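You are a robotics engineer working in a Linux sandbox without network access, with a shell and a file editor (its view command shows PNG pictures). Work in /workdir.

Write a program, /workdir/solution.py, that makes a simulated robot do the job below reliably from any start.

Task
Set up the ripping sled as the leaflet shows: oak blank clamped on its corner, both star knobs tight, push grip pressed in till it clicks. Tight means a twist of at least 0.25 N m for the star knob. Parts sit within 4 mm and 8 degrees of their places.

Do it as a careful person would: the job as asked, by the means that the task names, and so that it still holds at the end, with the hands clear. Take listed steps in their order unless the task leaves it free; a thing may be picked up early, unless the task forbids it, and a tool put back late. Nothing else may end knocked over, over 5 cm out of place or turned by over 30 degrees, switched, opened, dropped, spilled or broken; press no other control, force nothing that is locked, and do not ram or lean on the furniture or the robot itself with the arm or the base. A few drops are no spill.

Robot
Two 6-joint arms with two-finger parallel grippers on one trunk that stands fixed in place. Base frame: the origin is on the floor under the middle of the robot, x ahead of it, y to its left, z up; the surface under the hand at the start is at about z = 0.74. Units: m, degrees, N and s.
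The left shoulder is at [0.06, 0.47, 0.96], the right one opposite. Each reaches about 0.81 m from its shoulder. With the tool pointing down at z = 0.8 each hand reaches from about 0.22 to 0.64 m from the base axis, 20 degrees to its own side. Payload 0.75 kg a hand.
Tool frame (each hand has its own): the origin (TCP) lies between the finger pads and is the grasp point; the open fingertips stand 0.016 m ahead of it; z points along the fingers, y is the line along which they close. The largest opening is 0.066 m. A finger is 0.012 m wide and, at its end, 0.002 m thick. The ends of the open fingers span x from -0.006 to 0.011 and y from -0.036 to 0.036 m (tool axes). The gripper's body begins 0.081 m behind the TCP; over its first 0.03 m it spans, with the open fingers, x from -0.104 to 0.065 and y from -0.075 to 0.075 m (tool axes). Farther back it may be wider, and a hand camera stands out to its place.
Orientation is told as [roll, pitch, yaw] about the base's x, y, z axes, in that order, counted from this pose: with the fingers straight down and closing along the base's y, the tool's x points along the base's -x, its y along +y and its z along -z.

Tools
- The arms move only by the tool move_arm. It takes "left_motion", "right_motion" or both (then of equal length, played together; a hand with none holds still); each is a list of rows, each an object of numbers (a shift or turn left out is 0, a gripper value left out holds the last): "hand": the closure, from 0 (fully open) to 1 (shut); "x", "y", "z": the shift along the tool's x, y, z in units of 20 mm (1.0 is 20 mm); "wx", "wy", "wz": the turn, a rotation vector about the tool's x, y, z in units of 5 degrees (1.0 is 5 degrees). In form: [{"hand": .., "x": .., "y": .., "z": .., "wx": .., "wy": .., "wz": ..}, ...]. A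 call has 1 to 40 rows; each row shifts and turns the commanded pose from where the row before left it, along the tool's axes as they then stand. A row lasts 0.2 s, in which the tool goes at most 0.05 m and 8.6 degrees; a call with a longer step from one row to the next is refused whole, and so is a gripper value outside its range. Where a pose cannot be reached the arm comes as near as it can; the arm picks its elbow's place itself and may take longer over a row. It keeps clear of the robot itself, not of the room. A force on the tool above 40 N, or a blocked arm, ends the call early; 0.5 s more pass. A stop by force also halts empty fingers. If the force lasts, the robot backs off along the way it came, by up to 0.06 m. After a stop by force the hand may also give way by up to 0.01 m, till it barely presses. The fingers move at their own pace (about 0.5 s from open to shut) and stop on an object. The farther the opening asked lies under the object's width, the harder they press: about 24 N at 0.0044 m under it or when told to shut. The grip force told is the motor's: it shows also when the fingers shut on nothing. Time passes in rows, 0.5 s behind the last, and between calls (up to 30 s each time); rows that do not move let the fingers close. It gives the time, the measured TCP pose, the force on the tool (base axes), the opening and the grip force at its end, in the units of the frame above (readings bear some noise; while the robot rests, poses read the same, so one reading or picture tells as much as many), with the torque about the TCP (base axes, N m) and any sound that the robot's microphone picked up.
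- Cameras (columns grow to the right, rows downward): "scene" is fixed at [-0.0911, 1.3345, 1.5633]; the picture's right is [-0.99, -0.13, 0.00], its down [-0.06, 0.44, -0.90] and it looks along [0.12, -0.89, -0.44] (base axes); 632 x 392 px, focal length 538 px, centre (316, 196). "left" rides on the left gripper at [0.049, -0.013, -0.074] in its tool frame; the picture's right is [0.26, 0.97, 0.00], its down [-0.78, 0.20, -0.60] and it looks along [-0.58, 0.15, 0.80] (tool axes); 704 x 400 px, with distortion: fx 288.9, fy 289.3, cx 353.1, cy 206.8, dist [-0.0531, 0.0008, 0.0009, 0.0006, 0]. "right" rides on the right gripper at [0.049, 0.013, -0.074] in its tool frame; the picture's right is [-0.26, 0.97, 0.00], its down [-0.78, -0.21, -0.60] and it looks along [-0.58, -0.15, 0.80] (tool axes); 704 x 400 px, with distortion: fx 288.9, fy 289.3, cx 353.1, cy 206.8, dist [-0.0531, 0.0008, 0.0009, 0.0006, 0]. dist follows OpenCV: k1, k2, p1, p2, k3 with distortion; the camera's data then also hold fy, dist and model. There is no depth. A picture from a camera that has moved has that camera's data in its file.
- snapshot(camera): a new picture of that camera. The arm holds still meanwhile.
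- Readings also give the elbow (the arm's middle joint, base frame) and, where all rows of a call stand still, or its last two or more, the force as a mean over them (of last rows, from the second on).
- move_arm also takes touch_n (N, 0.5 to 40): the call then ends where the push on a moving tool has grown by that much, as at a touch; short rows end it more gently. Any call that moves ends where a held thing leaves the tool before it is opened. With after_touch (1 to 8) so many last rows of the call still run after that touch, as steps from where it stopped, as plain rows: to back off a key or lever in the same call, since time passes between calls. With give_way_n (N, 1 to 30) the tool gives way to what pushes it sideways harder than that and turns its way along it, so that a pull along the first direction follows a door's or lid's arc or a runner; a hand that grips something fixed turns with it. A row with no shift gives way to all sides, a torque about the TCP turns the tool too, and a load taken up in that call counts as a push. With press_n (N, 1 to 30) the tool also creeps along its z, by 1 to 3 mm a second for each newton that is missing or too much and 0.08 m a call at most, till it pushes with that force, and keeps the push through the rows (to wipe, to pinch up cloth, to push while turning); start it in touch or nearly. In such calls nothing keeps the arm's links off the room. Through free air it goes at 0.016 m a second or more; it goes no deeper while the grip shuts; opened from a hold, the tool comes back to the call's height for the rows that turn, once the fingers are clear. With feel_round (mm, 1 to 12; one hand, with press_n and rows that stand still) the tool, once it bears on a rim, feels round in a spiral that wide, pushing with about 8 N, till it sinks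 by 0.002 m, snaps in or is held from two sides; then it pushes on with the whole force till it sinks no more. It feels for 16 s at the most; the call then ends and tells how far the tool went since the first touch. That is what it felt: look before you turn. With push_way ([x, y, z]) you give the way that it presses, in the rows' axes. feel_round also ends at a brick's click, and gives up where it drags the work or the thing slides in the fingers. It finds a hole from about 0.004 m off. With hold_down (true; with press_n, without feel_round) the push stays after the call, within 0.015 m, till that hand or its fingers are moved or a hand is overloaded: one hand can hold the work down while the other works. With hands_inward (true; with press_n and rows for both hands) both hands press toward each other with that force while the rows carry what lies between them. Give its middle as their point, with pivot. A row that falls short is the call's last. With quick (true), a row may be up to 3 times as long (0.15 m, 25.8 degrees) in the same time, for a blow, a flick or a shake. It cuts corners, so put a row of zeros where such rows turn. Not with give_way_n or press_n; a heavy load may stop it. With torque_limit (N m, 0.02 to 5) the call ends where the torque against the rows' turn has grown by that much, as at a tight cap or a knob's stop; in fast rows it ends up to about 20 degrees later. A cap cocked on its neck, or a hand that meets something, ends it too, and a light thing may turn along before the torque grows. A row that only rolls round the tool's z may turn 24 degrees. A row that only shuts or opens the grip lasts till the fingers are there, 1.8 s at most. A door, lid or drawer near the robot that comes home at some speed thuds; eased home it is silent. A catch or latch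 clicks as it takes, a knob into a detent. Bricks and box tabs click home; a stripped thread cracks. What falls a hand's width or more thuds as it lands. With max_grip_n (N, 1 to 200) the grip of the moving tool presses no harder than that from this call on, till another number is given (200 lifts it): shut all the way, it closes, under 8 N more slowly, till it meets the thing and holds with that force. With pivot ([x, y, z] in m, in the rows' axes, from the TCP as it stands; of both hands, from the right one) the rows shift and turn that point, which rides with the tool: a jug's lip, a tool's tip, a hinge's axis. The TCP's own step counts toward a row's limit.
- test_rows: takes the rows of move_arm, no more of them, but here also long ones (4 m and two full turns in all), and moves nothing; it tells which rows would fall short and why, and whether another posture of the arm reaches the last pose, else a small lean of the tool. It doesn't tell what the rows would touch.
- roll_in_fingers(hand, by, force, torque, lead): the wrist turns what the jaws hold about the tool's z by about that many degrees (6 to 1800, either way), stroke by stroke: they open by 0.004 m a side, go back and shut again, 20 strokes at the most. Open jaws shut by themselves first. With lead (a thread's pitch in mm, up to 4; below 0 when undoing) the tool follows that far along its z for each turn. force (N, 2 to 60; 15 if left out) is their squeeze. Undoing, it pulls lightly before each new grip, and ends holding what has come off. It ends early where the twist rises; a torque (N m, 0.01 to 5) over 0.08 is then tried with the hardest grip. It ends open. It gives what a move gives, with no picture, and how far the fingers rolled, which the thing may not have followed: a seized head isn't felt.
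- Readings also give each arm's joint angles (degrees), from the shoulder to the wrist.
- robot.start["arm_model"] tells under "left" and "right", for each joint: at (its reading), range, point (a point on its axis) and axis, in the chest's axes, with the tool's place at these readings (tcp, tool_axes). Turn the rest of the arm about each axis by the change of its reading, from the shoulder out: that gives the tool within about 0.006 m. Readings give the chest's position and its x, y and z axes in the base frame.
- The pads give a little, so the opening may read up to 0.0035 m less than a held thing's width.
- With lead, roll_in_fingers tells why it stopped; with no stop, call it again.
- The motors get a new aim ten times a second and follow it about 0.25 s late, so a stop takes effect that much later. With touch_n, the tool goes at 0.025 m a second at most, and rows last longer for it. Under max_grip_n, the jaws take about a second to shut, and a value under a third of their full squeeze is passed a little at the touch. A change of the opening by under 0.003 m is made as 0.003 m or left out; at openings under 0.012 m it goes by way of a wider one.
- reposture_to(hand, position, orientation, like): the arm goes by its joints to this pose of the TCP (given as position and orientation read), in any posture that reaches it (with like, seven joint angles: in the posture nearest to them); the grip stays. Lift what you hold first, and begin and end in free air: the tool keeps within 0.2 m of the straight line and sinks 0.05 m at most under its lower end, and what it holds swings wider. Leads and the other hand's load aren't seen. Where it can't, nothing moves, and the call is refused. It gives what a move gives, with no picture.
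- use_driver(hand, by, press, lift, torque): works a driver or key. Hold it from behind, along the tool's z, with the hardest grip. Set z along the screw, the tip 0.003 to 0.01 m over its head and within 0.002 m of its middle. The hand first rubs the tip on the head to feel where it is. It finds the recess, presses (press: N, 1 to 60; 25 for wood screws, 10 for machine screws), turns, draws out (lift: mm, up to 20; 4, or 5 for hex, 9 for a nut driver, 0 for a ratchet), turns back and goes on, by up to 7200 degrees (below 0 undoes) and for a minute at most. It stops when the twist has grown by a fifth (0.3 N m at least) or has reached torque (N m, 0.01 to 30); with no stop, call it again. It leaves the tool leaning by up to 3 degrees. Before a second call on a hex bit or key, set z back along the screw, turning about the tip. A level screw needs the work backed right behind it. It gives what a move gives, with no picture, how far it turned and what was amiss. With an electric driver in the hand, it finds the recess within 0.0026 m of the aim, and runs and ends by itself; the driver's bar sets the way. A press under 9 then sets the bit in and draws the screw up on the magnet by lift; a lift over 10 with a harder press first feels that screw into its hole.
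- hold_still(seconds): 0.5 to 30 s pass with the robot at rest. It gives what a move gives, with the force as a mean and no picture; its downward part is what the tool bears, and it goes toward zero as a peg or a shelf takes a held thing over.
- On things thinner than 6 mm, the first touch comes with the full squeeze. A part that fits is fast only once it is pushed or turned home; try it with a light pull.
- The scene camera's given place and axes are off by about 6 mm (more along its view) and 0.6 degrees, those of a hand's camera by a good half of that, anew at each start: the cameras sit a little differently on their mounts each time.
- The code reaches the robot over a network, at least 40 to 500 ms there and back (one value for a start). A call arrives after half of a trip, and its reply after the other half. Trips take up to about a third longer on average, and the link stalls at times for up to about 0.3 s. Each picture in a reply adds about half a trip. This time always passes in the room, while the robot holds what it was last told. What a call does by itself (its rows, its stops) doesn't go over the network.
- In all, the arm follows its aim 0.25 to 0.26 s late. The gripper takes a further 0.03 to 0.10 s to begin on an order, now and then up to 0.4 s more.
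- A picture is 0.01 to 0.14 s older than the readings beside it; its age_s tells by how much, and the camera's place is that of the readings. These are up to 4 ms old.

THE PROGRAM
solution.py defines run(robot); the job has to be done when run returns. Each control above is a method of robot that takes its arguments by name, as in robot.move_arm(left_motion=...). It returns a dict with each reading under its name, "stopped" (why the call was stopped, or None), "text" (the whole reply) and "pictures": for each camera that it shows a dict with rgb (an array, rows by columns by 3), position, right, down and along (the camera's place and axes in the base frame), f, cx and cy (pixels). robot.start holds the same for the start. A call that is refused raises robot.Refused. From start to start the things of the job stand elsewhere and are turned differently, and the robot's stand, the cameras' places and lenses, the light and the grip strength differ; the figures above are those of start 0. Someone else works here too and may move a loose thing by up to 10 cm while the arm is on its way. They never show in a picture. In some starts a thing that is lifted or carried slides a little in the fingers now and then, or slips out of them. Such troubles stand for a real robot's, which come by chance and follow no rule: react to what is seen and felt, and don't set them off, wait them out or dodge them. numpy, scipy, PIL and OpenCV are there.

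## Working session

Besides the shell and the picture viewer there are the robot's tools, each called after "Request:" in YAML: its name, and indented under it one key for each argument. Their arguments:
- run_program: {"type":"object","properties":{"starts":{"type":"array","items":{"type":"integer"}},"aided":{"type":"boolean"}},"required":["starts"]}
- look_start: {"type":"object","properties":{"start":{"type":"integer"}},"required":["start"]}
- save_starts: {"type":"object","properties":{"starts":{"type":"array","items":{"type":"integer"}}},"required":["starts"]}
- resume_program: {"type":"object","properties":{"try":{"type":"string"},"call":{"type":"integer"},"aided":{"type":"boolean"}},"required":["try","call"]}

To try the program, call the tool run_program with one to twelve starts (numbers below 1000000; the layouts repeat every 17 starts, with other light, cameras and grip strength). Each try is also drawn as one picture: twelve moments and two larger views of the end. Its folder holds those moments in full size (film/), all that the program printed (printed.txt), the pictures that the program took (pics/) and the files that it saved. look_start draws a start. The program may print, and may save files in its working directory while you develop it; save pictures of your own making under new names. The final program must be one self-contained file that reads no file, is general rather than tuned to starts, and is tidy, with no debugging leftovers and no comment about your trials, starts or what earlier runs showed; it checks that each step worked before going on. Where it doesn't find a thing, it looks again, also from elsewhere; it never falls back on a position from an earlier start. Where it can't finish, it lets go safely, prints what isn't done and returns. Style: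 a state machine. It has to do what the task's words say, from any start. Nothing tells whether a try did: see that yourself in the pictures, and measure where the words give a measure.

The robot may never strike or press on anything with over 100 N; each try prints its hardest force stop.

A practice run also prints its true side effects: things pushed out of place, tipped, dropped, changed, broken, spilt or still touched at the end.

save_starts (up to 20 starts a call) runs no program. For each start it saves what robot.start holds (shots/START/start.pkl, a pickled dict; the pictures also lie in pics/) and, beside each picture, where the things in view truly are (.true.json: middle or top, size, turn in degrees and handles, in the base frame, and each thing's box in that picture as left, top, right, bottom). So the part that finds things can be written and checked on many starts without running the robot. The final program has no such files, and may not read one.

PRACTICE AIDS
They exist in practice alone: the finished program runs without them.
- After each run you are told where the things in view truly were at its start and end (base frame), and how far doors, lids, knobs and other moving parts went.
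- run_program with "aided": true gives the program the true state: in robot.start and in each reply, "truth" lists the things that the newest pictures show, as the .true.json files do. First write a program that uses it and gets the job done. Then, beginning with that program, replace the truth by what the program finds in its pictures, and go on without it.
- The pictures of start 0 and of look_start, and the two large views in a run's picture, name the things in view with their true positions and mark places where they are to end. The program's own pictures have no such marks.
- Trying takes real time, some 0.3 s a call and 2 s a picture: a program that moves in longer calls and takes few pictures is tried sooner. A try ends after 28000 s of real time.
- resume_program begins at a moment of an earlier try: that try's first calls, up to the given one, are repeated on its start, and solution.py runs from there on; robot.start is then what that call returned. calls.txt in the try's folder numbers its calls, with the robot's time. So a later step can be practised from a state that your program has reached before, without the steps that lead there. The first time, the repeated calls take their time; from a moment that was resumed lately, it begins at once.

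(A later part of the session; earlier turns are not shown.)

```bash
cd /workdir && cat src/k_hands.py
```

```text
from j_rig import *


# ---------------------------------------------------------------- handling

TIGHT = 0.25


class Hands(Rig):
    """The motions that the job is made of."""

    def opening(self, hold, tool, most):
        """The widest opening, up to so much over the part's width, at which the hand can come and go."""
        poses = np.array([shift(*hold.way_out(tool) * way) @ tool for way in mm(0, 10, 22, 35)])
        widths = np.minimum(hold.width + np.arange(most, SLACK - MM, -4 * MM), OPEN)
        return max(widths, key=lambda width: min(self.space.gripper(poses, width).min(), 4 * MM))

    def approach(self, thing, hold, tool, sights=None):
        """Brings the open fingers to just short of a part, by a last look if there are earlier ones."""
        arm, around = hold.arm, self.chart([thing])
        whole, self.space = self.space, around
        width, out = self.opening(hold, tool, (12 if hold.shallow else 24) * MM), hold.way_out(tool)
        above = max((apply(thing.pose, thing.kind.cloud) - apply(tool, PAD)) @ UP) if out[2] == 1 else 0.02
        self.space = whole
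        self.travel(arm, arm.joints(shift(*out * (above + 0.022)) @ tool)[0], width)
        arm.glide(shift(*out * 0.018) @ tool)
        self.space = around
        if sights:
            self.locate(thing, [self.look(arm)] + sights)
            tool = thing.pose @ hold.grasp
        arm.glide(shift(*out * (4 if hold.shallow else 1) * MM) @ tool, 0.006)
        return tool

    def take(self, thing, hold, insist):
        """Takes a thing up; tells False, with nothing touched, if the hold doesn't suit the way it turns out to lie."""
        arm, planned = hold.arm, thing.pose @ hold.grasp
        self.use(arm)
        sights = self.view(arm, thing, planned[:3, :3])
        self.locate(thing, sights)
        tool = thing.pose @ hold.grasp
        before, now = strain(hold, self.chart([thing]), np.array([planned, tool]), Planner.LIFT)
        if now > before + 2 and not insist:
            return False
        tool = self.approach(thing, hold, tool, sights)
        arm.settle(tool, PAD, MM, 1.3 * MM, short=3 * MM * hold.shallow)
        if hold.shallow:
            arm.drop(arm.pose()[2, 3] - tool[2, 3] + 2 * MM)
            arm.bear(2, PAD)
        self.grasp(thing, hold)
        thing.place(self.in_fingers(thing, hold), arm)
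        hold.width = hold.least
        self.lift(thing, hold, Planner.LIFT)
        return True

    def lift(self, thing, hold, height):
        """Lifts what the fingers hold; lets go again if that is too heavy to be the part."""
        arm, tool = hold.arm, hold.arm.pose()
        arm.glide(shift(z=height) @ tool)
        self.check_grip(thing, hold)
        if arm.slack()[1] < -2.25 * DEG:
            arm.glide(tool)
            thing.place(thing.pose)
            self.withdraw(hold)
            raise Lost(thing)

    def grasp(self, thing, hold):
        arm = hold.arm
        arm.grip(0)
        say("   grip", arm.width / MM, "of", hold.least / MM, "tool moved", gap(thing.pose @ hold.grasp, arm.pose()) / U6)  #dev
        if not hold.least - 4.5 * MM < arm.width < hold.width + 4 * MM:
            self.withdraw(hold)
            raise Trouble(f"the fingers missed the {thing.kind.name}")

    def in_fingers(self, thing, hold):
        """A thing's pose once the fingers have squared it up between them."""
        pad = hold.arm.pose() @ shift(*PAD)
        off = gap(pad, thing.pose @ hold.grasp @ shift(*PAD)) * [1, 0, 1, 0, 1, 0]
        return pad @ nudge(off) @ inv(hold.shut @ shift(*PAD))

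    def check_grip(self, thing, hold):
        if hold.arm.width < max(hold.width - 12 * MM, 4 * MM):
            raise Lost(thing)

    def release(self, hold):
        hold.arm.sync()
        hold.arm.grip(self.opening(hold, hold.arm.pose(), 12 * MM))

    def withdraw(self, hold):
        """Opens the fingers and takes them off the part."""
        self.release(hold)
        tool = hold.arm.pose()
        hold.arm.glide(shift(*hold.way_out(tool) * 0.035) @ tool, 0.01)
        self.remap()

    def hover(self, thing, hold, pose):
        """Brings a held part high over a pose, and looks how it sits in the fingers."""
        arm = hold.arm
        q, spare = arm.joints(np.array([shift(z=z) @ pose @ inv(thing.local) for z in mm(55, 40, 20)]))
        self.travel(arm, q[np.argmax(np.r_[spare[:-1] > 6 * MM, True])])
        self.check_grip(thing, hold)
        sight = self.look(arm)
        self.behold(thing, sight)
        return sight

    def lower(self, thing, goal, floor):
        """Lowers a held part, steering it gently, till it is so high over its goal or bears on something; gives its height."""
        arm, aim = thing.carrier, apply(goal, thing.kind.middle)
        while thing.middle[2] > aim[2] + floor:
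            before, askew = thing.middle, rotvec(goal[:3, :3] @ thing.pose[:3, :3].T)
            aside = unit((aim - before)[:2]) * np.clip(norm((aim - before)[:2]) - 0.7 * MM, 0, 1.2 * MM)
            turn = frame(rot(unit(askew) * np.clip(norm(askew) - 0.7 * DEG, 0, DEG)))
            down = min(4 * MM, before[2] - aim[2] - floor + 2 * MM)
            arm.follow([shift(*before + [*aside, -down]) @ turn @ shift(*-before) @ arm.pose()], 0.003)
            if thing.middle[2] > before[2] - MM:
                arm.bear(4, thing.local[:3, 3])
            say("      lower", (thing.middle - aim) / MM, gap(goal, thing.pose)[3:] / DEG, arm.slack() / DEG)  #dev
            if thing.middle[2] > before[2] - MM:
                break
        return thing.middle[2] - aim[2]

    def set_down(self, thing, hold, target):
        """Puts a held thing on the table."""
        arm = hold.arm
        arm.glide(shift(z=6 * MM) @ target @ inv(thing.local), 0.008)
        arm.settle(shift(z=4 * MM) @ target @ inv(thing.local), PAD, 2 * MM, 3 * MM, 3)
        height = self.lower(thing, target, -3 * MM)
        say("   set down", gap(target, thing.pose) / U6)  #dev
        if height > 5 * MM:
            raise Trouble("the spot on the table isn't free")
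        thing.place(shift(*(thing.middle - apply(target, thing.kind.middle))[:2]) @ target)
        self.withdraw(hold)

    def enter(self, thing, hold, seat, seated, aside):
        """Lines a held part up over its seat, which is given in the sled's frame, and starts it in; gives that in the room."""
        arm, goal, over = hold.arm, self.sled.pose @ seated, shift(*aside, seat.depth + 7 * MM)
        for _ in range(3):
            arm.glide(over @ goal @ inv(thing.local), 0.008)
            self.check_grip(thing, hold)
            goal = self.observe(thing, seated)
            if norm(gap(over @ goal, thing.pose) / [1, 1, 2, 12, 12, 12]) < 6 * MM:
                break
        self.dip(thing, shift(*aside, seat.depth) @ goal)
        return shift(*aside) @ goal

    def dip(self, thing, mouth):
        """Brings a held part to just over the mouth of its seat, and dips it in."""
        arm = thing.carrier
        arm.settle(mouth @ inv(thing.local), thing.local[:3, 3], 0.4 * MM, 1.5 * MM, 9, 3 * MM)
        arm.drop(thing.pose[2, 3] - mouth[2, 3] + 1.5 * MM)
        say("   entered", (thing.pose - mouth)[:3, 3] / MM)  #dev

    def insert(self, thing, hold, seat, seated, aside):
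        """Puts a held part into its seat; tells whether it went far enough in to be let go."""
        arm, enough = hold.arm, min(seat.depth - 3.5 * MM, 6.5 * MM)
        goal = self.enter(thing, hold, seat, seated, aside)
        height = self.lower(thing, goal, seat.ease - MM)
        for _ in range(2):
            if height > seat.depth - 2.5 * MM and norm((thing.pose - goal)[:2, 3]) > 0.9 * MM:
                say("   REDIP")  #dev
                self.dip(thing, shift(z=height + MM) @ goal)
                height = self.lower(thing, goal, seat.ease - MM)
        if height > enough and thing.kind not in (WASHER, BLANK):
            arm.feel(8, 3)
            self.gauge.loosen(3 * MM, DEG)
            say("   felt", (thing.middle - apply(goal, thing.kind.middle)) / MM)  #dev
            self.lower(thing, shift(*(thing.pose - goal)[:2, 3]) @ goal, seat.ease - MM)
        self.check_grip(thing, hold)
        goal = self.observe(thing, seated)
        off = thing.middle - apply(goal, thing.kind.middle)
        if thing.kind is WASHER and norm(off[:2]) < min(1.3 + 0.1 * seat.misses, 2) * MM:
            # The fingertips reach lower than the washer, and come to rest on the bar first.
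            resting_height = hold.overhang(inv(thing.local)) + (2 + 0.3 * seat.misses) * MM
            enough = np.clip(resting_height, enough, seat.depth - 0.7 * MM)
        beside = thing.kind is WASHER and norm(off[:2]) > 3 * MM
        inside = off[2] < enough and norm(gap(goal, thing.pose)[3:5]) < 14 * DEG and not beside
        say("   IN" if inside else "   NOT IN", off / MM, gap(goal, thing.pose)[3:] / DEG, "enough", enough / MM)  #dev
        if thing.kind is BLANK and inside:
            arm.settle(goal @ inv(thing.local), thing.local[:3, 3], 1.2 * MM, 2 * MM, 4)
        self.park(self.other(arm))
        return inside

    def start_thread(self, thing, hold, seat, seated, aside):
        """Sets a held knob on its stud and turns it with a light push; tells whether the thread has caught it."""
        arm, point = hold.arm, apply(thing.local, mm(0, 0, 18))
        goal = self.enter(thing, hold, seat, seated, aside)
        self.lower(thing, goal, seat.depth)
        arm.bear(3, point)
        say("   bears", (thing.pose - goal)[:3, 3] / MM)  #dev
        seat.turned = self.orbit(arm, point, 60 * DEG, 0.01, 3)
        say("   threaded", (thing.pose - goal)[:3, 3] / MM)  #dev
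        if arm.is_held(point):
            return True
        self.orbit(arm, point, -seat.turned - 8 * DEG, 0.01)
        return False

    def push_home(self, thing, seat):
        """Presses on the top of a seated part with the shut fingertips till it clicks; tells whether it did."""
        self.remap(thing)
        top, pushes = apply(self.sled.pose @ seat.pose, [0, 0, thing.kind.cloud[:, 2].max()]), []
        tips = mm((-1.3, 0, 16), (8.4, 0, 16))
        for arm, yaw, tilt in itertools.product(self.arms, circle(12), np.arange(-48, 49, 6) * DEG):
            turn = rot_z(heading(top - arm.shoulder) + yaw) @ rot_y(tilt) @ DOWN
            point = tips[(tips @ turn[2]).argmin()] if tilt else tips.mean(0)
            hold = Hold(arm, thing.kind, inv(thing.pose) @ frame(turn, top - turn @ point), 0.0, 0)
            hold.cost = strain(hold, self.space, thing.pose @ hold.grasp, 0.04) + 2 * abs(math.sin(yaw))
            pushes.append((hold, point))
        hold, point = min(pushes, key=lambda push: push[0].cost)
        if hold.cost == np.inf:
            raise Trouble(f"no hand can press on the {thing.kind.name}")
        arm = hold.arm
        self.use(arm)
        self.locate(thing, self.view(arm, thing, (thing.pose @ hold.grasp)[:3, :3]))
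        tool = thing.pose @ hold.grasp
        self.travel(arm, arm.joints(shift(z=0.025) @ tool)[0], 0.0)
        arm.glide(shift(z=4 * MM) @ tool, 0.006)
        arm.settle(shift(z=3 * MM) @ tool, point, 0.8 * MM, 2 * MM)
        arm.glide(shift(z=-MM) @ tool, 0.003)
        self.link.clicked = False
        for force in (4, 8, 13, 18, 24, 30, 34):
            arm.bear(force, point)
            off = apply(arm.pose(), point) - apply(tool, point)
            say("   push", force, off / MM, np.array(arm.readings["wrist_force"]))  #dev
            if self.link.clicked or norm(off[:2]) > 7 * MM:
                break
        arm.sync()
        arm.glide(shift(z=0.03) @ arm.pose())
        self.gauge.loosen(2 * MM, DEG)
        return self.link.clicked

    def orbit(self, arm, point, angle, pace, force=0, **options):
        """Turns the hand clockwise round the upright through a point of it; gives how far it went before any stop."""
        done = 0.0
        while abs(angle - done) > 3 * DEG:
            step = float(np.clip(angle - done, -65 * DEG, 65 * DEG))
            start, axis = arm.pose(), shift(*apply(arm.pose(), point))
            poses = [axis @ frame(rot_z(-a)) @ inv(axis) @ start for a in np.linspace(0, step, 8)[1:]]
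            stopped = arm.follow(poses, pace, force, **options)
            went = -rotvec(arm.pose()[:3, :3] @ start[:3, :3].T)[2]
            say("      orbit", went / DEG, (apply(arm.pose(), point) - axis[:3, 3]) / MM, arm.slack() / DEG, "twist", self.twist(arm, point), stopped and self.link.reply["stopped"][:90])  #dev
            done += went
            if stopped or abs(went) < abs(step) / 2 or self.twist(arm, point) > 1.3 * TIGHT:
                break
        return done

    def twist(self, arm, point):
        """The torque against a clockwise turn round the upright through a point of the tool."""
        lever = arm.pose()[:3, :3] @ point
        return float(arm.readings["ft_torque"][2] - np.cross(lever, arm.readings["wrist_force"])[2])

    def spot_knob(self, thing, sights, rise):
        """Sets the place of a knob on its stud by pictures, given how sure its height is; tells whether it is there."""
        pose = thing.pose
        starts = [pose @ frame(rot_z(a)) for a in np.arange(0, 60, 15) * DEG]
        match = best(lay_over(KNOB, start, resting(KNOB, start, 2, 10, rise, 0.5), sights, bodies(self.things, thing),
                              (6, 4, 2, 1.2, 0.8)) for start in starts)
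        say("   knob", match.score, match.count, gap(pose, match.pose)[:3] / MM)  #dev
        shown("knob", (KNOB, match.pose))  #dev
        if match.merit > 0.42:
            thing.place(frame(pose[:3, :3], match.pose[:3, 3]), self.gauge)
        return match.merit > 0.42

    def regrip(self, thing, hold, seated):
        """Takes a knob on its stud anew, which is given in the sled's frame; gives the knob's axis as a point of the tool."""
        arm, pose = hold.arm, self.sled.pose @ seated
        pose[:2, 3] = thing.pose[:2, 3]
        tool, axis = pose @ hold.grasp, shift(*pose[:3, 3])
        thing.place(pose, self.gauge)
        back = rotvec(tool[:3, :3] @ arm.pose()[:3, :3].T)[2] % (2 * math.pi)
        off = gap(axis @ frame(rot_z(back)) @ inv(axis) @ arm.pose(), tool)
        near = norm(off[:3]) < 6 * MM and norm(off[3:]) < 6 * DEG and back < 270 * DEG
        if near:
            arm.follow([axis @ frame(rot_z(a - back)) @ inv(axis) @ tool for a in np.linspace(0, back, 25)[1:]], 0.03)
        if not near or not self.spot_knob(thing, [self.look(arm)], 0.8):
            self.leave()
            self.use(arm)
            sights = self.view(arm, thing, tool[:3, :3])
            if self.fix(sights[0], 21) is None:
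                self.regain(arm)
            thing.place(self.sled.pose @ seated, self.gauge)
            if not (self.spot_knob(thing, sights, 0.8) or self.spot_knob(thing, self.tour(arm, thing.middle, CLOSE_VIEWS), 3)):
                raise Lost(thing)
            self.approach(thing, hold, thing.pose @ hold.grasp)
            self.spot_knob(thing, [self.look(arm)], 0.8)
        arm.settle(thing.pose @ hold.grasp, PAD, MM, 1.5 * MM, 4)
        self.grasp(thing, hold)
        return apply(inv(arm.pose()), apply(self.in_fingers(thing, hold), mm(0, 0, 18)))

    def tighten(self, arm, point):
        """Turns a knob on by small steps, bearing down so that the sled stays; gives how far, and the most twist held."""
        arm.bear(8, point)
        turned, twists, held = 0.0, [0.0], 0.0
        while len(twists) < 15 and held < 2 * TIGHT:
            turned += self.orbit(arm, point, 3.5 * DEG, 0.005, 8)
            twists.append(self.twist(arm, point))
            held = max(held, min(twists[-2:]))
        return turned, held

    def leave(self):
        """Lifts both hands clear of whatever they are close to."""
        self.remap()
        for arm in self.arms:
            if self.space.gripper(arm.pose(), arm.width) < 12 * MM:
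                arm.glide(shift(z=0.035) @ arm.pose(), 0.01)
```

```bash
cd /workdir && ls runs/057_start207/pics | grep png | awk -F'[_.]' '{printf "%s%s ", $1, substr($2,1,1)}' | tr ' ' '\n' | sort -n | tr '\n' ' '; echo; cat pm.py; ls runs/057_start207/film
```

```text
000l 000r 000s 005l 007l 010l 013l 015l 018l 021l 023l 026l 028l 031l 033l 036l 038l 043r 046r 048r 051r 053r 056r 059r 061r 063r 066r 069r 071r 074r 076r 081l 085l 093l 096l 108l 115l 118l 121l 134l 146r 150r 162r 164r 178r 185r 190l 193l 198l 200l 211l 219l 221l 223l 228r 231r 239r 241r 258r 264r 267r 269r 272r 275r 282r 294r 297r 306r 308r 326r 333r 336r 352r 355r 360r 362r 372r 380r 383r 386r 393r 395r 408r 415r 418r 420r 423r 430r 432r 435l 437r 441l 443r 446l 462r 465l 472r 474r 478l 481l 487l 489l 504l 510l 514l 517l 524l 536r 539r 546r 548r 556r 562r 566r 569r 575r 577r 588r 594r 598r 601r 607r 609r 623r 629r 634r 637r 642r 644r 668r 672r 685r 698r 710r 723r 737r 747r 760r 771r 782r 792r 803r 813r 824r 832r 854r 863r 875r 878r 884r 886r 889r 891r 905l 909l 920l 930l 942l 950l 961l 972l 981l 992l 1003l 1014l 1024l 1037l 1041l 1050l 1058l 1068l 1078l 1087l 1097l 1109l 1120l 1131l 1142l 1150l 1159l 1171l 1182l 1193l 1202l 1211l 1222l 1232l 1241l 1252l 1261l 1272l 1283l 1293l 1302l 1313l 1324l 1334l 1343l 1352l 1362l 1370l 1382l 1386l 1399l 1403l 1410l 1419l 1430l 1432l 1436l 1446l 1456l 1469l 1471l 1475l 1484l 1493l 1507l 1509l 1513l 1523l 1534l 1544l 1555l 1565l 1576l 1585l 1594l 1603l 1613l 1622l 1631l 1641l 1653l 1657l 1674l 1678l 1692l 1696l 1711r 1715r 1728l 1732l 1746r 1750r 1763l 1767l 1782l 1786l 1798l 1802l 1817l 1821l 
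"""pm.py RUN n,n,... [cols] [scale]: montage of a run's own pictures"""
import sys,glob,cv2,numpy as np
run=sys.argv[1]; cols=int(sys.argv[3]) if len(sys.argv)>3 else 3; sc=float(sys.argv[4]) if len(sys.argv)>4 else 0.75
files=sorted(glob.glob(f'runs/{run}/pics/*.png'),key=lambda f:int(f.split('/')[-1].split('_')[0]))
num=lambda f:int(f.split('/')[-1].split('_')[0])
ims=[]
for t in sys.argv[2].split(','):
    if t.startswith('-'): fs=[files[int(t)]]
    elif ':' in t:
        a,b=map(int,t.split(':')); fs=[f for f in files if a<=num(f)<=b]
    else: fs=[f for f in files if num(f)==int(t)]
    for f in fs:
        im=cv2.imread(f); im=cv2.resize(im,(int(704*sc),int(400*sc)),interpolation=cv2.INTER_AREA)
        im=np.uint8(255*(im/255.)**0.7)
        cv2.putText(im,f.split('/')[-1][:-4],(5,18),0,.6,(0,0,255),2); ims.append(im)
while len(ims)%cols: ims.append(np.zeros_like(ims[0]))
cv2.imwrite('v/a.png',np.vstack([np.hstack(ims[i:i+cols]) for i in range(0,len(ims),cols)]))
00_0s.png
01_52s.png
02_174s.png
03_278s.png
04_431s.png
05_660s.png
06_1023s.png
07_1262s.png
08_1557s.png
09_1916s.png
10_2613s.png
11_3026s.png
```

```bash
cd /workdir && ./py pm.py 057_start207 909,920,930,961,992,1024,1058,1087,1120,1150,1182,1211,1241,1272,1302,1334,1362,1386,1446,1493,1544,1594,1631,1657 4 0.62
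```

```text
(no output)
```

View /workdir/v/a.png

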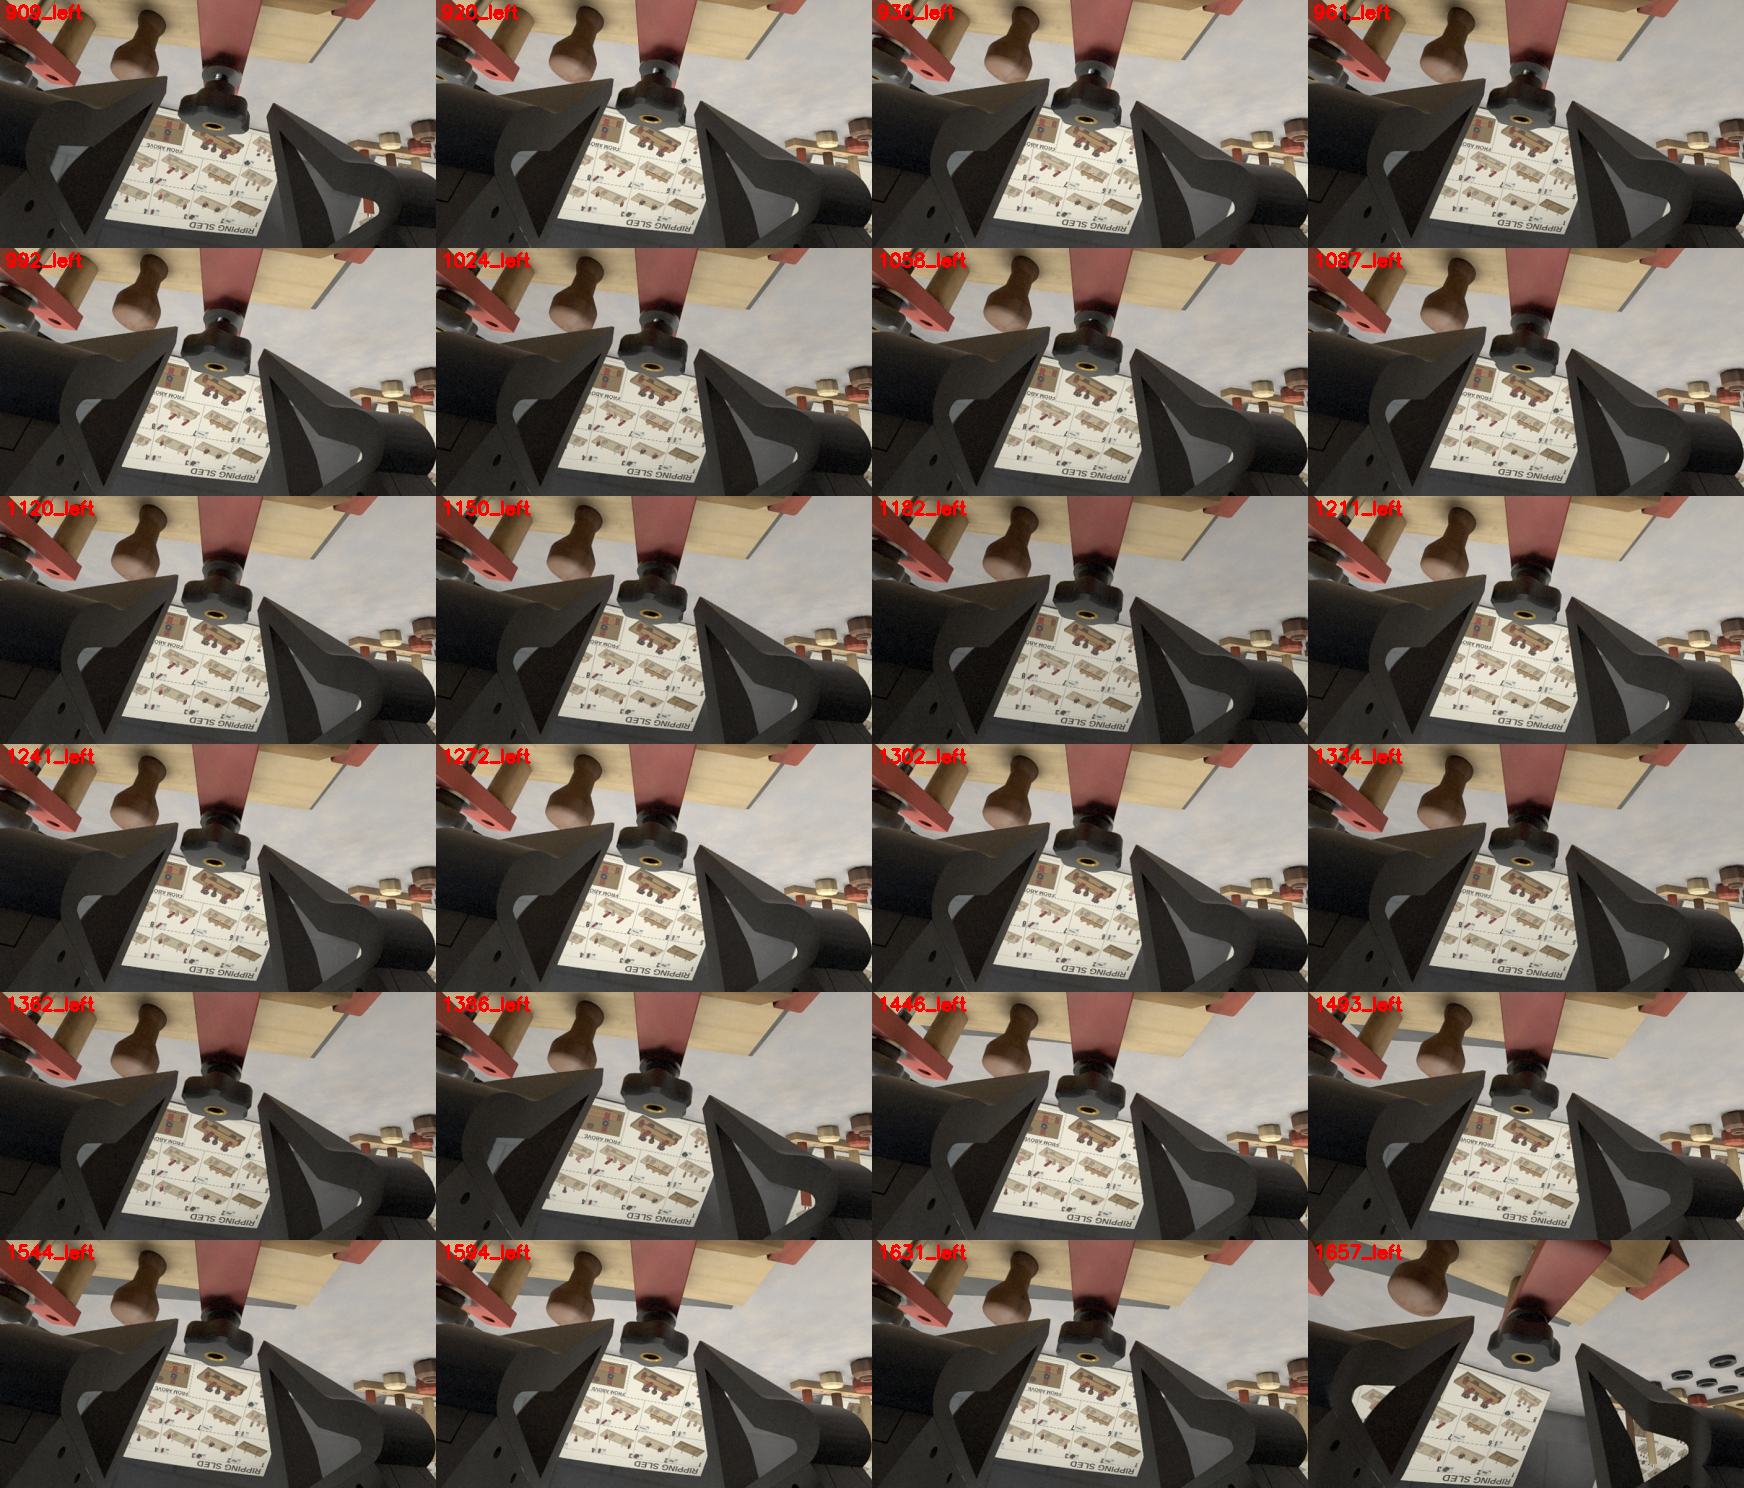

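```bash
cd /workdir && cat src/f_arm.py; grep -n "def stroke" -A45 src/i_plan.py; grep -n "class Seat" -A40 src/*.py
```

```text
from e_parts import *


# ---------------------------------------------------------------- the arms

UPPER_ARM = (0.05955, 0.3)
FOREARM = 0.3
HAND = 0.2
CRANK = math.atan2(*UPPER_ARM)
DOWN = np.diag([-1.0, 1.0, -1.0])
JOINTS = [0, 1, 3, 4, 5, 6]
# How far an arm may truly be from its readings: its stand's shift and tilt, its joints' zeros, its camera's seat.
ARM_ERRORS = np.r_[mm(6, 6, 3), np.array([0.4, 0.4, 1.5, 1, 1, 4, 2, 4]) * DEG, mm(0.6, 0.6, 0.6), [0.15 * DEG] * 3]
# The joints' stiffness in N m per radian, and the lag at which each one breaks away from its friction.
STIFFNESS = np.array([67, 230, 223, 37, 63, 7.5])
FRICTION = np.array([0.25, 0.9, 0.4, 0.25, 0.2, 0.35]) * DEG
LOG = dict(calls=[], pics=[], count=0, text=[])  #dev
U6 = np.array([MM, MM, MM, DEG, DEG, DEG])  #dev
np.set_printoptions(precision=1, suppress=True, linewidth=200)  #dev
def say(*words):  #dev
    LOG["text"].append(f"[{LOG['count']}] " + " ".join(f"{w:.2f}" if isinstance(w, float) else str(w) for w in words))  #dev
def shown(tag, *items):  #dev
    LOG["pics"][-1]["tag"] = tag; LOG["pics"][-1]["items"] += [(k.name, p) for k, p in items]  #dev
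def note_call(arm, tag, options):  #dev
    LOG["calls"].append(dict(n=LOG["count"], tag=tag, side=arm.side, aim=arm.aim, q=arm.q, sag=arm.sag(arm.q), pose=arm.pose(), reply={k: v for k, v in arm.link.reply.items() if k not in ("pictures", "text", "truth")}, options=options))  #dev


class Trouble(Exception):
    """A step that didn't work out."""


def spin(axis, angles):
    """Turns about the y (1) or z (2) axis, one matrix for each angle."""
    R = np.zeros(np.shape(angles) + (3, 3))
    a, b = (2, 0) if axis == 1 else (0, 1)
    R[..., axis, axis] = 1
    R[..., a, a] = R[..., b, b] = np.cos(angles)
    R[..., b, a] = np.sin(angles)
    R[..., a, b] = -np.sin(angles)
    return R


class Link:
    """The line to the robot. Each reply tells both arms where they are."""

    def __init__(self, robot):
        self.robot, self.reply, self.clicked = robot, robot.start, False
        self.arms = [Arm(self, side) for side in ("left", "right")]

    def call(self, name, **arguments):
        try:
            self.reply = getattr(self.robot, name)(**arguments)
        except self.robot.Refused as refusal:
            raise Trouble(f"{name} was refused: {refusal}") from refusal
        LOG["count"] += 1; LOG["clock"] = self.reply.get("clock", LOG.get("clock", 0))  #dev
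        self.clicked |= any(sound in str(self.reply.get("heard")) for sound in ("snap", "click"))
        if self.reply.get("heard"): say("   HEARD", self.reply["heard"])  #dev
        for arm in self.arms:
            arm.note(self.reply)
        return self.reply


class Arm:
    """One arm: where it reads, where it was told to be, and how far its readings are from the truth."""

    def __init__(self, link, side):
        self.link, self.side, self.readings = link, side, {}
        start, model = link.reply, link.reply["arm_model"][side]
        self.sign = math.copysign(1, model["axis"][0][2])
        self.shoulder = np.array(start["chest position"]) + model["point"][1]
        self.limits = np.radians(np.array(model["range"])[JOINTS])
        self.errors = np.zeros(len(ARM_ERRORS))
        self.note(start)
        picture = start["pictures"][side]
        axes = Rotation.from_matrix(np.array([picture["right"], picture["down"], picture["along"]]).T).as_matrix()
        self.seat = inv(self.chain(self.q)) @ frame(axes, picture["position"])
        self.aim, self.hand = self.q.copy(), 0.0

    def note(self, reply):
        self.readings.update({key.split("_", 1)[1]: value for key, value in reply.items() if key.startswith(self.side + "_")})
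        turn = Rotation.from_euler("xyz", self.readings["orientation"], degrees=True).as_matrix() @ DOWN
        self.q = self.solve(frame(turn, self.readings["position"]))[0]
        self.width = float(self.readings["width"])
        if reply.get("stopped"):
            self.aim = self.q.copy()

    def chain(self, q):
        """The tool's pose at these joint angles, as the robot reckons it."""
        q = np.asarray(q)
        upper = spin(2, self.sign * q[..., 0]) @ spin(1, q[..., 1])
        fore = upper @ spin(1, q[..., 2])
        tool = fore @ spin(2, self.sign * q[..., 3]) @ spin(1, q[..., 4]) @ spin(2, self.sign * q[..., 5])
        T = np.zeros(q.shape[:-1] + (4, 4))
        T[..., :3, :3], T[..., 3, 3] = tool, 1
        T[..., :3, 3] = self.shoulder + upper @ [UPPER_ARM[0], 0, UPPER_ARM[1]] + FOREARM * fore[..., 2] + HAND * tool[..., 2]
        return T

    def solve(self, T):
        """The joint angles for a pose as the robot reckons it, and the reach to spare in metres."""
        wrist = T[..., :3, 3] - HAND * T[..., :3, 2] - self.shoulder
        out, far, upper = np.hypot(wrist[..., 0], wrist[..., 1]), np.linalg.norm(wrist, axis=-1), math.hypot(*UPPER_ARM)
        bend = np.arccos(np.clip((far ** 2 - upper ** 2 - FOREARM ** 2) / (2 * upper * FOREARM), -1, 1))
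        lift = np.arctan2(out, wrist[..., 2]) - np.arctan2(FOREARM * np.sin(bend), upper + FOREARM * np.cos(bend)) - CRANK
        swing = np.arctan2(wrist[..., 1], wrist[..., 0])
        M = np.swapaxes(spin(2, swing) @ spin(1, lift + bend + CRANK), -1, -2) @ T[..., :3, :3]
        q = [self.sign * swing, lift, bend + CRANK, self.sign * np.arctan2(M[..., 1, 2], M[..., 0, 2]),
             np.arccos(np.clip(M[..., 2, 2], -1, 1)), self.sign * np.arctan2(M[..., 2, 1], -M[..., 2, 0])]
        return np.stack(q, -1), upper + FOREARM - far

    def stand(self, errors):
        return shift(*self.shoulder) @ nudge(np.r_[errors[:5], 0]) @ shift(*-self.shoulder)

    def pose(self, q=None, errors=None):
        """The tool's true pose."""
        errors = self.errors if errors is None else errors
        return self.stand(errors) @ self.chain((self.q if q is None else q) + errors[5:11])

    def camera(self, q=None, errors=None):
        errors = self.errors if errors is None else errors
        return self.pose(q, errors) @ self.seat @ nudge(errors[11:])

    def joints(self, T):
        """The readings at which the tool truly has this pose, and the reach to spare."""
        q, spare = self.solve(inv(self.stand(self.errors)) @ T)
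        return q - self.errors[5:11], spare

    def room(self, q):
        """How far these joint angles keep from their limits and from the wrist's dead point."""
        left = np.minimum(q - self.limits[:, 0], self.limits[:, 1] - q + np.radians([0, 1.3, 0, 0, 0, 0]))
        return np.minimum((left * [1, 7, 1, 1, 1, 1]).min(-1), q[..., 4])

    def sag(self, q):
        """How far the soft joints hang beyond their aim under the arm's weight."""
        hand = math.sin(q[1] + q[2] + q[4])
        return np.array([0, 1.1 + 0.5 * hand, 0.4, 0, 0.5 * hand - 0.1, 0]) * DEG

    def sync(self):
        """Sets the commanded pose anew, so that the arm stays where it is and pushes on nothing."""
        aim = self.q - self.sag(self.q)
        T = self.chain(aim)
        angles = Rotation.from_matrix(T[:3, :3] @ DOWN).as_euler("xyz", degrees=True)
        try:
            if not self.link.call("reposture_to", hand=self.side, position=T[:3, 3].tolist(), orientation=angles.tolist(),
                                  like=np.insert(np.degrees(aim), 2, 0).tolist())["stopped"]:
                self.aim = aim
        except Trouble:
            say("   SYNC REFUSED")  #dev
            self.play(self.route([aim], 0.01))
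        note_call(self, "sync", {})  #dev

    def play(self, aims, hand=None, **options):
        """Sends one row for each set of joint angles. Only a call with options may be stopped; it tells if it was."""
        self.hand = self.hand if hand is None else float(np.clip(hand, 0, 1))
        for first in range(0, len(aims), 40):
            chunk = list(aims[first:first + 40])
            poses = self.chain(np.array([self.aim] + chunk))
            steps = [gap(a, b) / [0.02, 0.02, 0.02, 5 * DEG, 5 * DEG, 5 * DEG] for a, b in zip(poses, poses[1:])]
            rows = [dict(zip(("x", "y", "z", "wx", "wy", "wz"), step.tolist()), hand=self.hand) for step in steps]
            stopped = self.link.call("move_arm", **{self.side + "_motion": rows}, **options)["stopped"]
            if not stopped:
                self.aim = np.array(chunk[-1])
            note_call(self, __import__("sys")._getframe(1).f_code.co_name, options)  #dev
            if stopped and not options:
                raise Trouble(stopped)
            if stopped:
                return True
            if not options and np.abs(self.slack()).max() > 7 * DEG or "leant on" in self.link.reply["text"]:
                raise Trouble(f"the {self.side} arm is kept from its way")
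        return False

    def route(self, corners, pace):
        """Joint angles through the corners from the present aim, at so many metres a row at most, eased at both ends."""
        corners = np.array([self.aim] + list(corners))
        fine = np.vstack([corners[:1]] + [np.linspace(a, b, 25)[1:] for a, b in zip(corners, corners[1:])])
        poses = self.chain(fine)
        moved = np.linalg.norm(np.diff(poses[:, :3, 3], axis=0), axis=1)
        turned = np.linalg.norm(np.diff(poses[:, :3, :3], axis=0), axis=(1, 2)) / math.sqrt(2)
        turned = np.maximum(turned, 0.7 * np.abs(np.diff(fine, axis=0)).max(1))
        rows = np.r_[0, np.cumsum(np.maximum(moved / pace, turned / min(7.5 * DEG, pace / 0.08)) + 1e-9)]
        count = math.ceil(rows[-1] + 0.5) + 1
        speeds = np.minimum(np.minimum(np.arange(count) + 0.5, count - np.arange(count) - 0.5) / 1.5, 1)
        while rows[-1] > speeds.sum():
            speeds = np.insert(speeds, len(speeds) // 2, 1)
        at = np.cumsum(speeds) / speeds.sum() * rows[-1]
        return list(np.stack([np.interp(at, rows, joint) for joint in fine.T], 1))

    def slack(self):
        """How far each joint's aim is ahead of it, apart from its sag."""
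        return self.aim - self.q + self.sag(self.q)

    def take_up(self, slack, step):
        """The slack at which the joints follow this step at once."""
        way = np.sign(step)
        return slack + way * np.maximum(0.8 * FRICTION - way * slack, 0) * np.minimum(np.abs(step) / (0.2 * DEG), 1)

    def load(self, force, point, q):
        """The lag that lets each joint bear its share of a push straight down at a point of the tool."""
        return self.jacobian(point, q)[:, 2] * -force / STIFFNESS

    def move(self, *corners, pace=0.035):
        """Goes through these joint readings, allowing for sag and friction."""
        aims = [q - self.sag(q) + self.take_up(0, q - last) for last, q in zip((self.q,) + corners, corners)]
        self.play(self.route(aims, pace))

    def follow(self, poses, pace, force=0, **options):
        """Goes through poses that lie close together, each joint taking up its friction as it sets off."""
        q, aims, most = self.q, [], FRICTION + 0.4 * DEG
        slack = np.clip(self.slack() - self.load(force, PAD, q), -most, most)
        for goal in self.joints(np.array(poses))[0]:
            if np.abs(goal - q).max() > 0.6:
                raise Trouble("the wrist would swing round")
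            slack = self.take_up(slack, goal - q)
            aims += [end - self.sag(end) + slack + self.load(force, PAD, end) for end in (q, goal)]
            q = goal
        return self.play(self.route(aims, pace), **options)

    def glide(self, goal, pace=0.012, **options):
        """Goes to a pose in a straight line."""
        start = self.pose()
        way = gap(start, goal)
        count = int(max(norm(way[:3]) / 0.015, norm(way[3:]) / 0.1)) + 1
        return self.follow([start @ nudge(way * (k + 1) / count) for k in range(count)], pace, **options)

    def step(self, change):
        """Moves the joints by a little; those that aren't to move keep their slack."""
        slack = self.take_up(np.clip(self.slack(), -2.5 * FRICTION, 2.5 * FRICTION), change)
        self.play(self.route([self.q - self.sag(self.q) + slack + change], 0.02))

    def settle(self, goal, point, across, height, tries=7, short=0.0):
        """Edges a point of the tool toward where it is at the goal, to within so much.

        With short, it stays so far above the goal, on the line along which the shoulder alone would lower it.
        """
        down = self.jacobian(point, self.q)[1] if short else UP

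        def miss(q):
            pose = self.pose(q)
            left = apply(goal, point) - apply(pose, point)
            return np.r_[left[:2] - down[:2] / down[2] * left[2], left[2] + short, rotvec(goal[:3, :3] @ pose[:3, :3].T)]

        weights = 1 / np.r_[mm(0.3, 0.3, 0.3 * height / across), np.radians([0.8, 0.8, 0.5])]
        for _ in range(tries):
            left = miss(self.q)
            if norm(left[:2]) < across and abs(left[2]) < height and norm(left[3:]) < 1.5 * DEG:
                break
            rate = np.array([left - miss(self.q + 1e-4 * joint) for joint in np.eye(6)]).T / 1e-4
            freedom = np.radians([0.25, 0.1 if abs(left[2]) < 5 * MM else 1, 0.4, 1.5, 1.5, 2])
            self.step(np.linalg.lstsq(np.vstack([rate * weights[:, None], np.diag(1 / freedom)]),
                                      np.r_[left * weights, np.zeros(6)], rcond=None)[0].clip(-2 * DEG, 2 * DEG))
        say("   settled", miss(self.q) / U6, _)  #dev

    def drop(self, metres):
        """Lowers the hand by the shoulder alone."""
        self.step(np.eye(6)[1] * metres / -self.jacobian(PAD, self.q)[1, 2])

    def is_held(self, point):
        """Whether something keeps a point of the tool from swinging aside."""
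        middle, places = self.q - self.sag(self.q), []
        for swing in np.radians([1.4, -1.4, 0]):
            self.play(self.route([middle + np.eye(6)[0] * swing], 0.008))
            places.append(apply(self.pose(), point))
        say("   tug", (places[0] - places[2]) / MM, (places[1] - places[2]) / MM)  #dev
        return norm(places[0] - places[1]) < 2.5 * MM

    def jacobian(self, point, q):
        """For each joint, how a point of the tool shifts as it moves."""
        moved = self.pose(q + 1e-5 * np.eye(7, 6)) @ np.r_[point, 1]
        return (moved[:6, :3] - moved[6, :3]) / 1e-5

    def bear(self, force, point):
        """Leans straight down with a point of the tool."""
        friction = 0.8 * FRICTION * np.tanh(self.jacobian(point, self.q)[:, 2] / -0.05)
        aim = self.q - self.sag(self.q) + self.load(force, point, self.q) + friction
        self.play(self.route([aim], 0.008) + [aim])

    def feel(self, force, radius):
        """Presses straight down and feels round for a hole, within so many millimetres."""
        self.play([self.aim] * 3, press_n=force, push_way=(-self.pose()[2, :3]).tolist(), feel_round=radius)
        say("   felt:", str(self.link.reply["stopped"])[:110])  #dev
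        self.sync()

    def grip(self, width):
        self.play([self.aim] * 3, hand=1 - width / OPEN)


class Sight:
    """A picture together with the readings at which it was taken."""

    def __init__(self, arm, picture):
        self.arm, self.q, self.width = arm, arm.q.copy(), arm.width
        self.view = View(picture)

    def mask(self):
        self.view.free, self.view.fields = free_pixels(self.view, self.arm.seat, self.width), {}
        return self

    def unmask(self):
        self.view.free, self.view.fields = np.ones_like(self.view.free), {}
        return self

    @property
    def camera(self):
        return self.arm.camera(self.q)


class Gauge:
    """A Kalman filter over both arms' errors and the sled's pose, fed with sightings of the sled."""

    SCATTER = spread(0.25, 0.25, 0.25, 0.06, 0.06, 0.06)

    def __init__(self, arms, sled):
        self.arms, self.origin = list(arms), sled
        self.first = np.diag(np.r_[ARM_ERRORS, ARM_ERRORS, mm(50, 50, 10), 0.1 * DEG, 0.1 * DEG, 15 * DEG] ** 2)
        self.cov = self.first.copy()
        self.set(np.zeros(len(self.cov)))

    def set(self, state):
        self.state = state
        self.sled = self.origin @ nudge(state[-6:])
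        for arm in self.arms:
            arm.errors = state[self.part(arm)]

    def pose(self):
        return self.sled

    def part(self, arm):
        first = self.arms.index(arm) * len(ARM_ERRORS)
        return slice(first, first + len(ARM_ERRORS))

    def predict(self, arm, q):
        """The sled's pose in the camera's frame, and how it changes with the state."""
        def seen(state):
            return inv(arm.camera(q, state[self.part(arm)])) @ self.origin @ nudge(state[-6:])

        pose, size = seen(self.state), len(self.state)
        rate = np.zeros((6, size))
        for k in [*range(size)[self.part(arm)], *range(size - 6, size)]:
            rate[:, k] = gap(pose, seen(self.state + 1e-5 * np.eye(size)[k])) / 1e-5
        return pose, rate

    def doubt(self, sight):
        rate = self.predict(sight.arm, sight.q)[1]
        return rate @ self.cov @ rate.T + self.SCATTER

    def learn(self, sightings, afresh=False):
        """Takes in (arm, readings, sled's pose in the camera's frame, information on it) for some pictures."""
        before = np.zeros(len(self.state)) if afresh else self.state
        for _ in range(4 if afresh else 1):
            info = np.linalg.inv(self.first if afresh else self.cov)
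            pull = info @ (before - self.state)
            for arm, q, seen, told in sightings:
                pose, rate = self.predict(arm, q)
                weight = told @ np.linalg.inv(np.eye(6) + self.SCATTER @ told)
                info, pull = info + rate.T @ weight @ rate, pull + rate.T @ weight @ gap(pose, seen)
            self.set(self.state + np.linalg.solve(info, pull))
        self.cov = np.linalg.inv(info)

    def anchor(self):
        """From now on all places are told in the frame in which the sled is where it now seems to be."""
        self.cov = self.cov - self.cov[:, -6:] @ np.linalg.solve(self.cov[-6:, -6:] + 1e-10 * np.eye(6), self.cov[-6:])

    def move(self, pose):
        """The sled has been moved to this pose on the table."""
        self.set(np.r_[self.state[:-6], self.state[-6:] + gap(self.sled, pose) * [1, 1, 0, 0, 0, 1]])
        self.loosen(5 * MM, 2 * DEG)

    def loosen(self, metres, angle):
        """Allows for the sled having been moved on the table."""
        self.cov[-6:, -6:] += np.diag([metres ** 2, metres ** 2, 0, 0, 0, angle ** 2])
302:    def stroke(self, seat, shunned):
303-        """The hold with which to start the best clockwise stroke round a knob in its seat, and the stroke's angle."""
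304-        pose, turns = self.sled @ seat.pose, np.array([frame(rot_z(-a)) for a in circle(36)])
305-        strokes = []
306-        for arm, (grasp, width, _) in itertools.product(self.arms, grasps(self.kind)):
307-            tools = pose @ turns @ grasp
308-            costs = strain(Hold(arm, self.kind, grasp, width, 0), self.space, tools, 0.02)
309-            for failed in shunned:
310-                costs += 2.0 * (np.linalg.norm(tools - failed, axis=(1, 2)) < 0.4)
311-            for count in (4, 6, 9, 12, 15, 18, 24):
312-                worst = throughout(arm, tools, costs, count) + 40 / count
313-                strokes.append((Hold(arm, self.kind, turns[worst.argmin()] @ grasp, width, worst.min()), count * 10 * DEG))
314-        hold, angle = min(strokes, key=lambda stroke: stroke[0].cost)
315-        if hold.cost == np.inf:
316-            raise Trouble(f"no hand can turn the {self.kind.name}")
317-        return hold, angle
318-
319-
320-class Foreman:
321-    """Settles which part is moved next, and where to."""
322-
323-    MOST_REMOVALS = 8
324-
325-    def __init__(self, rig, steps):
326-        self.rig, self.steps = rig, steps
327-        self.shunned, self.prospects, self.stops, self.removals = [], {}, collections.Counter(), 0
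328-
329-    def seats(self, kind):
330-        return next(step for step in self.steps if step[0].kind is kind)
331-
332-    def loose(self, kind):
333-        seated = [seat.thing for step in self.steps for seat in step]
334-        return [thing for thing in self.rig.things if thing.kind is kind and thing not in seated]
335-
336-    def astray(self, thing):
337-        """Whether a loose part lies on the sled."""
338-        return (np.abs(apply(inv(self.rig.sled.pose), thing.middle)[:2]) < mm(65, 150)).all()
339-
340-    def planner(self, thing, gone=(), ghosts=()):
341-        """A planner for a thing, as if some things were gone and some seats were filled."""
342-        sled = self.rig.sled.pose
343-        space = self.rig.chart([thing, *gone], [(seat.kind.shape, sled @ seat.pose) for seat in ghosts])
344-        return Planner(self.rig.arms, space, sled, thing, 2 * self.stops[thing.kind])
345-
346-    def before(self, step):
347-        return [seat for earlier in self.steps[:self.steps.index(step)] for seat in earlier if not seat.thing]
src/i_plan.py:13:class Seat:
src/i_plan.py-14-    """A part's place on the sled, the part in it, if any, and whether all is done there.
src/i_plan.py-15-
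src/i_plan.py-16-    depth: how far down the part goes into it; ease: the height at which the hand lets go; sweep: through how many
src/i_plan.py-17-    of the part's equal turns the hand has to turn it after that.
src/i_plan.py-18-    """
src/i_plan.py-19-
src/i_plan.py-20-    def __init__(self, kind, x, y, z, depth, ease=2, sweep=0, roll=0):
src/i_plan.py-21-        self.kind, self.depth, self.ease, self.sweep = kind, depth * MM, ease * MM, sweep
src/i_plan.py-22-        self.pose = frame(rot_y(roll * DEG), mm(x, y, z))
src/i_plan.py-23-        self.thing, self.done, self.misses = None, False, 0
src/i_plan.py-24-        self.turned, self.stroke, self.snug, self.tight = 0.0, None, False, False
src/i_plan.py-25-
src/i_plan.py-26-    @property
src/i_plan.py-27-    def height(self):
src/i_plan.py-28-        """How far a knob still has to be screwed down."""
src/i_plan.py-29-        return self.ease - PITCH * self.turned / (2 * math.pi)
src/i_plan.py-30-
src/i_plan.py-31-
src/i_plan.py-32-class Hold:
src/i_plan.py-33-    """A grasp of one arm: the tool's pose in the part's frame, the part's width there, and the cost so far.
src/i_plan.py-34-
src/i_plan.py-35-    shallow: the fingertips are set on what the part lies on before they shut.
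src/i_plan.py-36-    """
src/i_plan.py-37-
src/i_plan.py-38-    def __init__(self, arm, kind, grasp, width, cost):
src/i_plan.py-39-        self.arm, self.kind, self.grasp, self.width, self.cost = arm, kind, grasp, width, cost
src/i_plan.py-40-        self.shut, self.least = grasp, width
src/i_plan.py-41-        self.shallow = kind is WASHER and self.overhang(grasp) < -MM
src/i_plan.py-42-        self.widest = np.abs(apply(inv(grasp), kind.cloud)[:, 1]).max() < width / 2 + 2 * MM or kind is BAR
src/i_plan.py-43-
src/i_plan.py-44-    @staticmethod
src/i_plan.py-45-    def overhang(grasp):
src/i_plan.py-46-        """How much lower than the part's foot the fingertips reach."""
src/i_plan.py-47-        return -apply(grasp, FINGER_TIP * MM)[:, 2].min()
src/i_plan.py-48-
src/i_plan.py-49-    def way_out(self, tools):
src/i_plan.py-50-        """The way that the open hand leaves the part: straight up where the part lets it, else along the fingers."""
src/i_plan.py-51-        return np.where(self.widest & (np.abs(tools[..., 2:3, 1]) < 0.3), UP, -tools[..., :3, 2])
src/i_plan.py-52-
src/i_plan.py-53-
```

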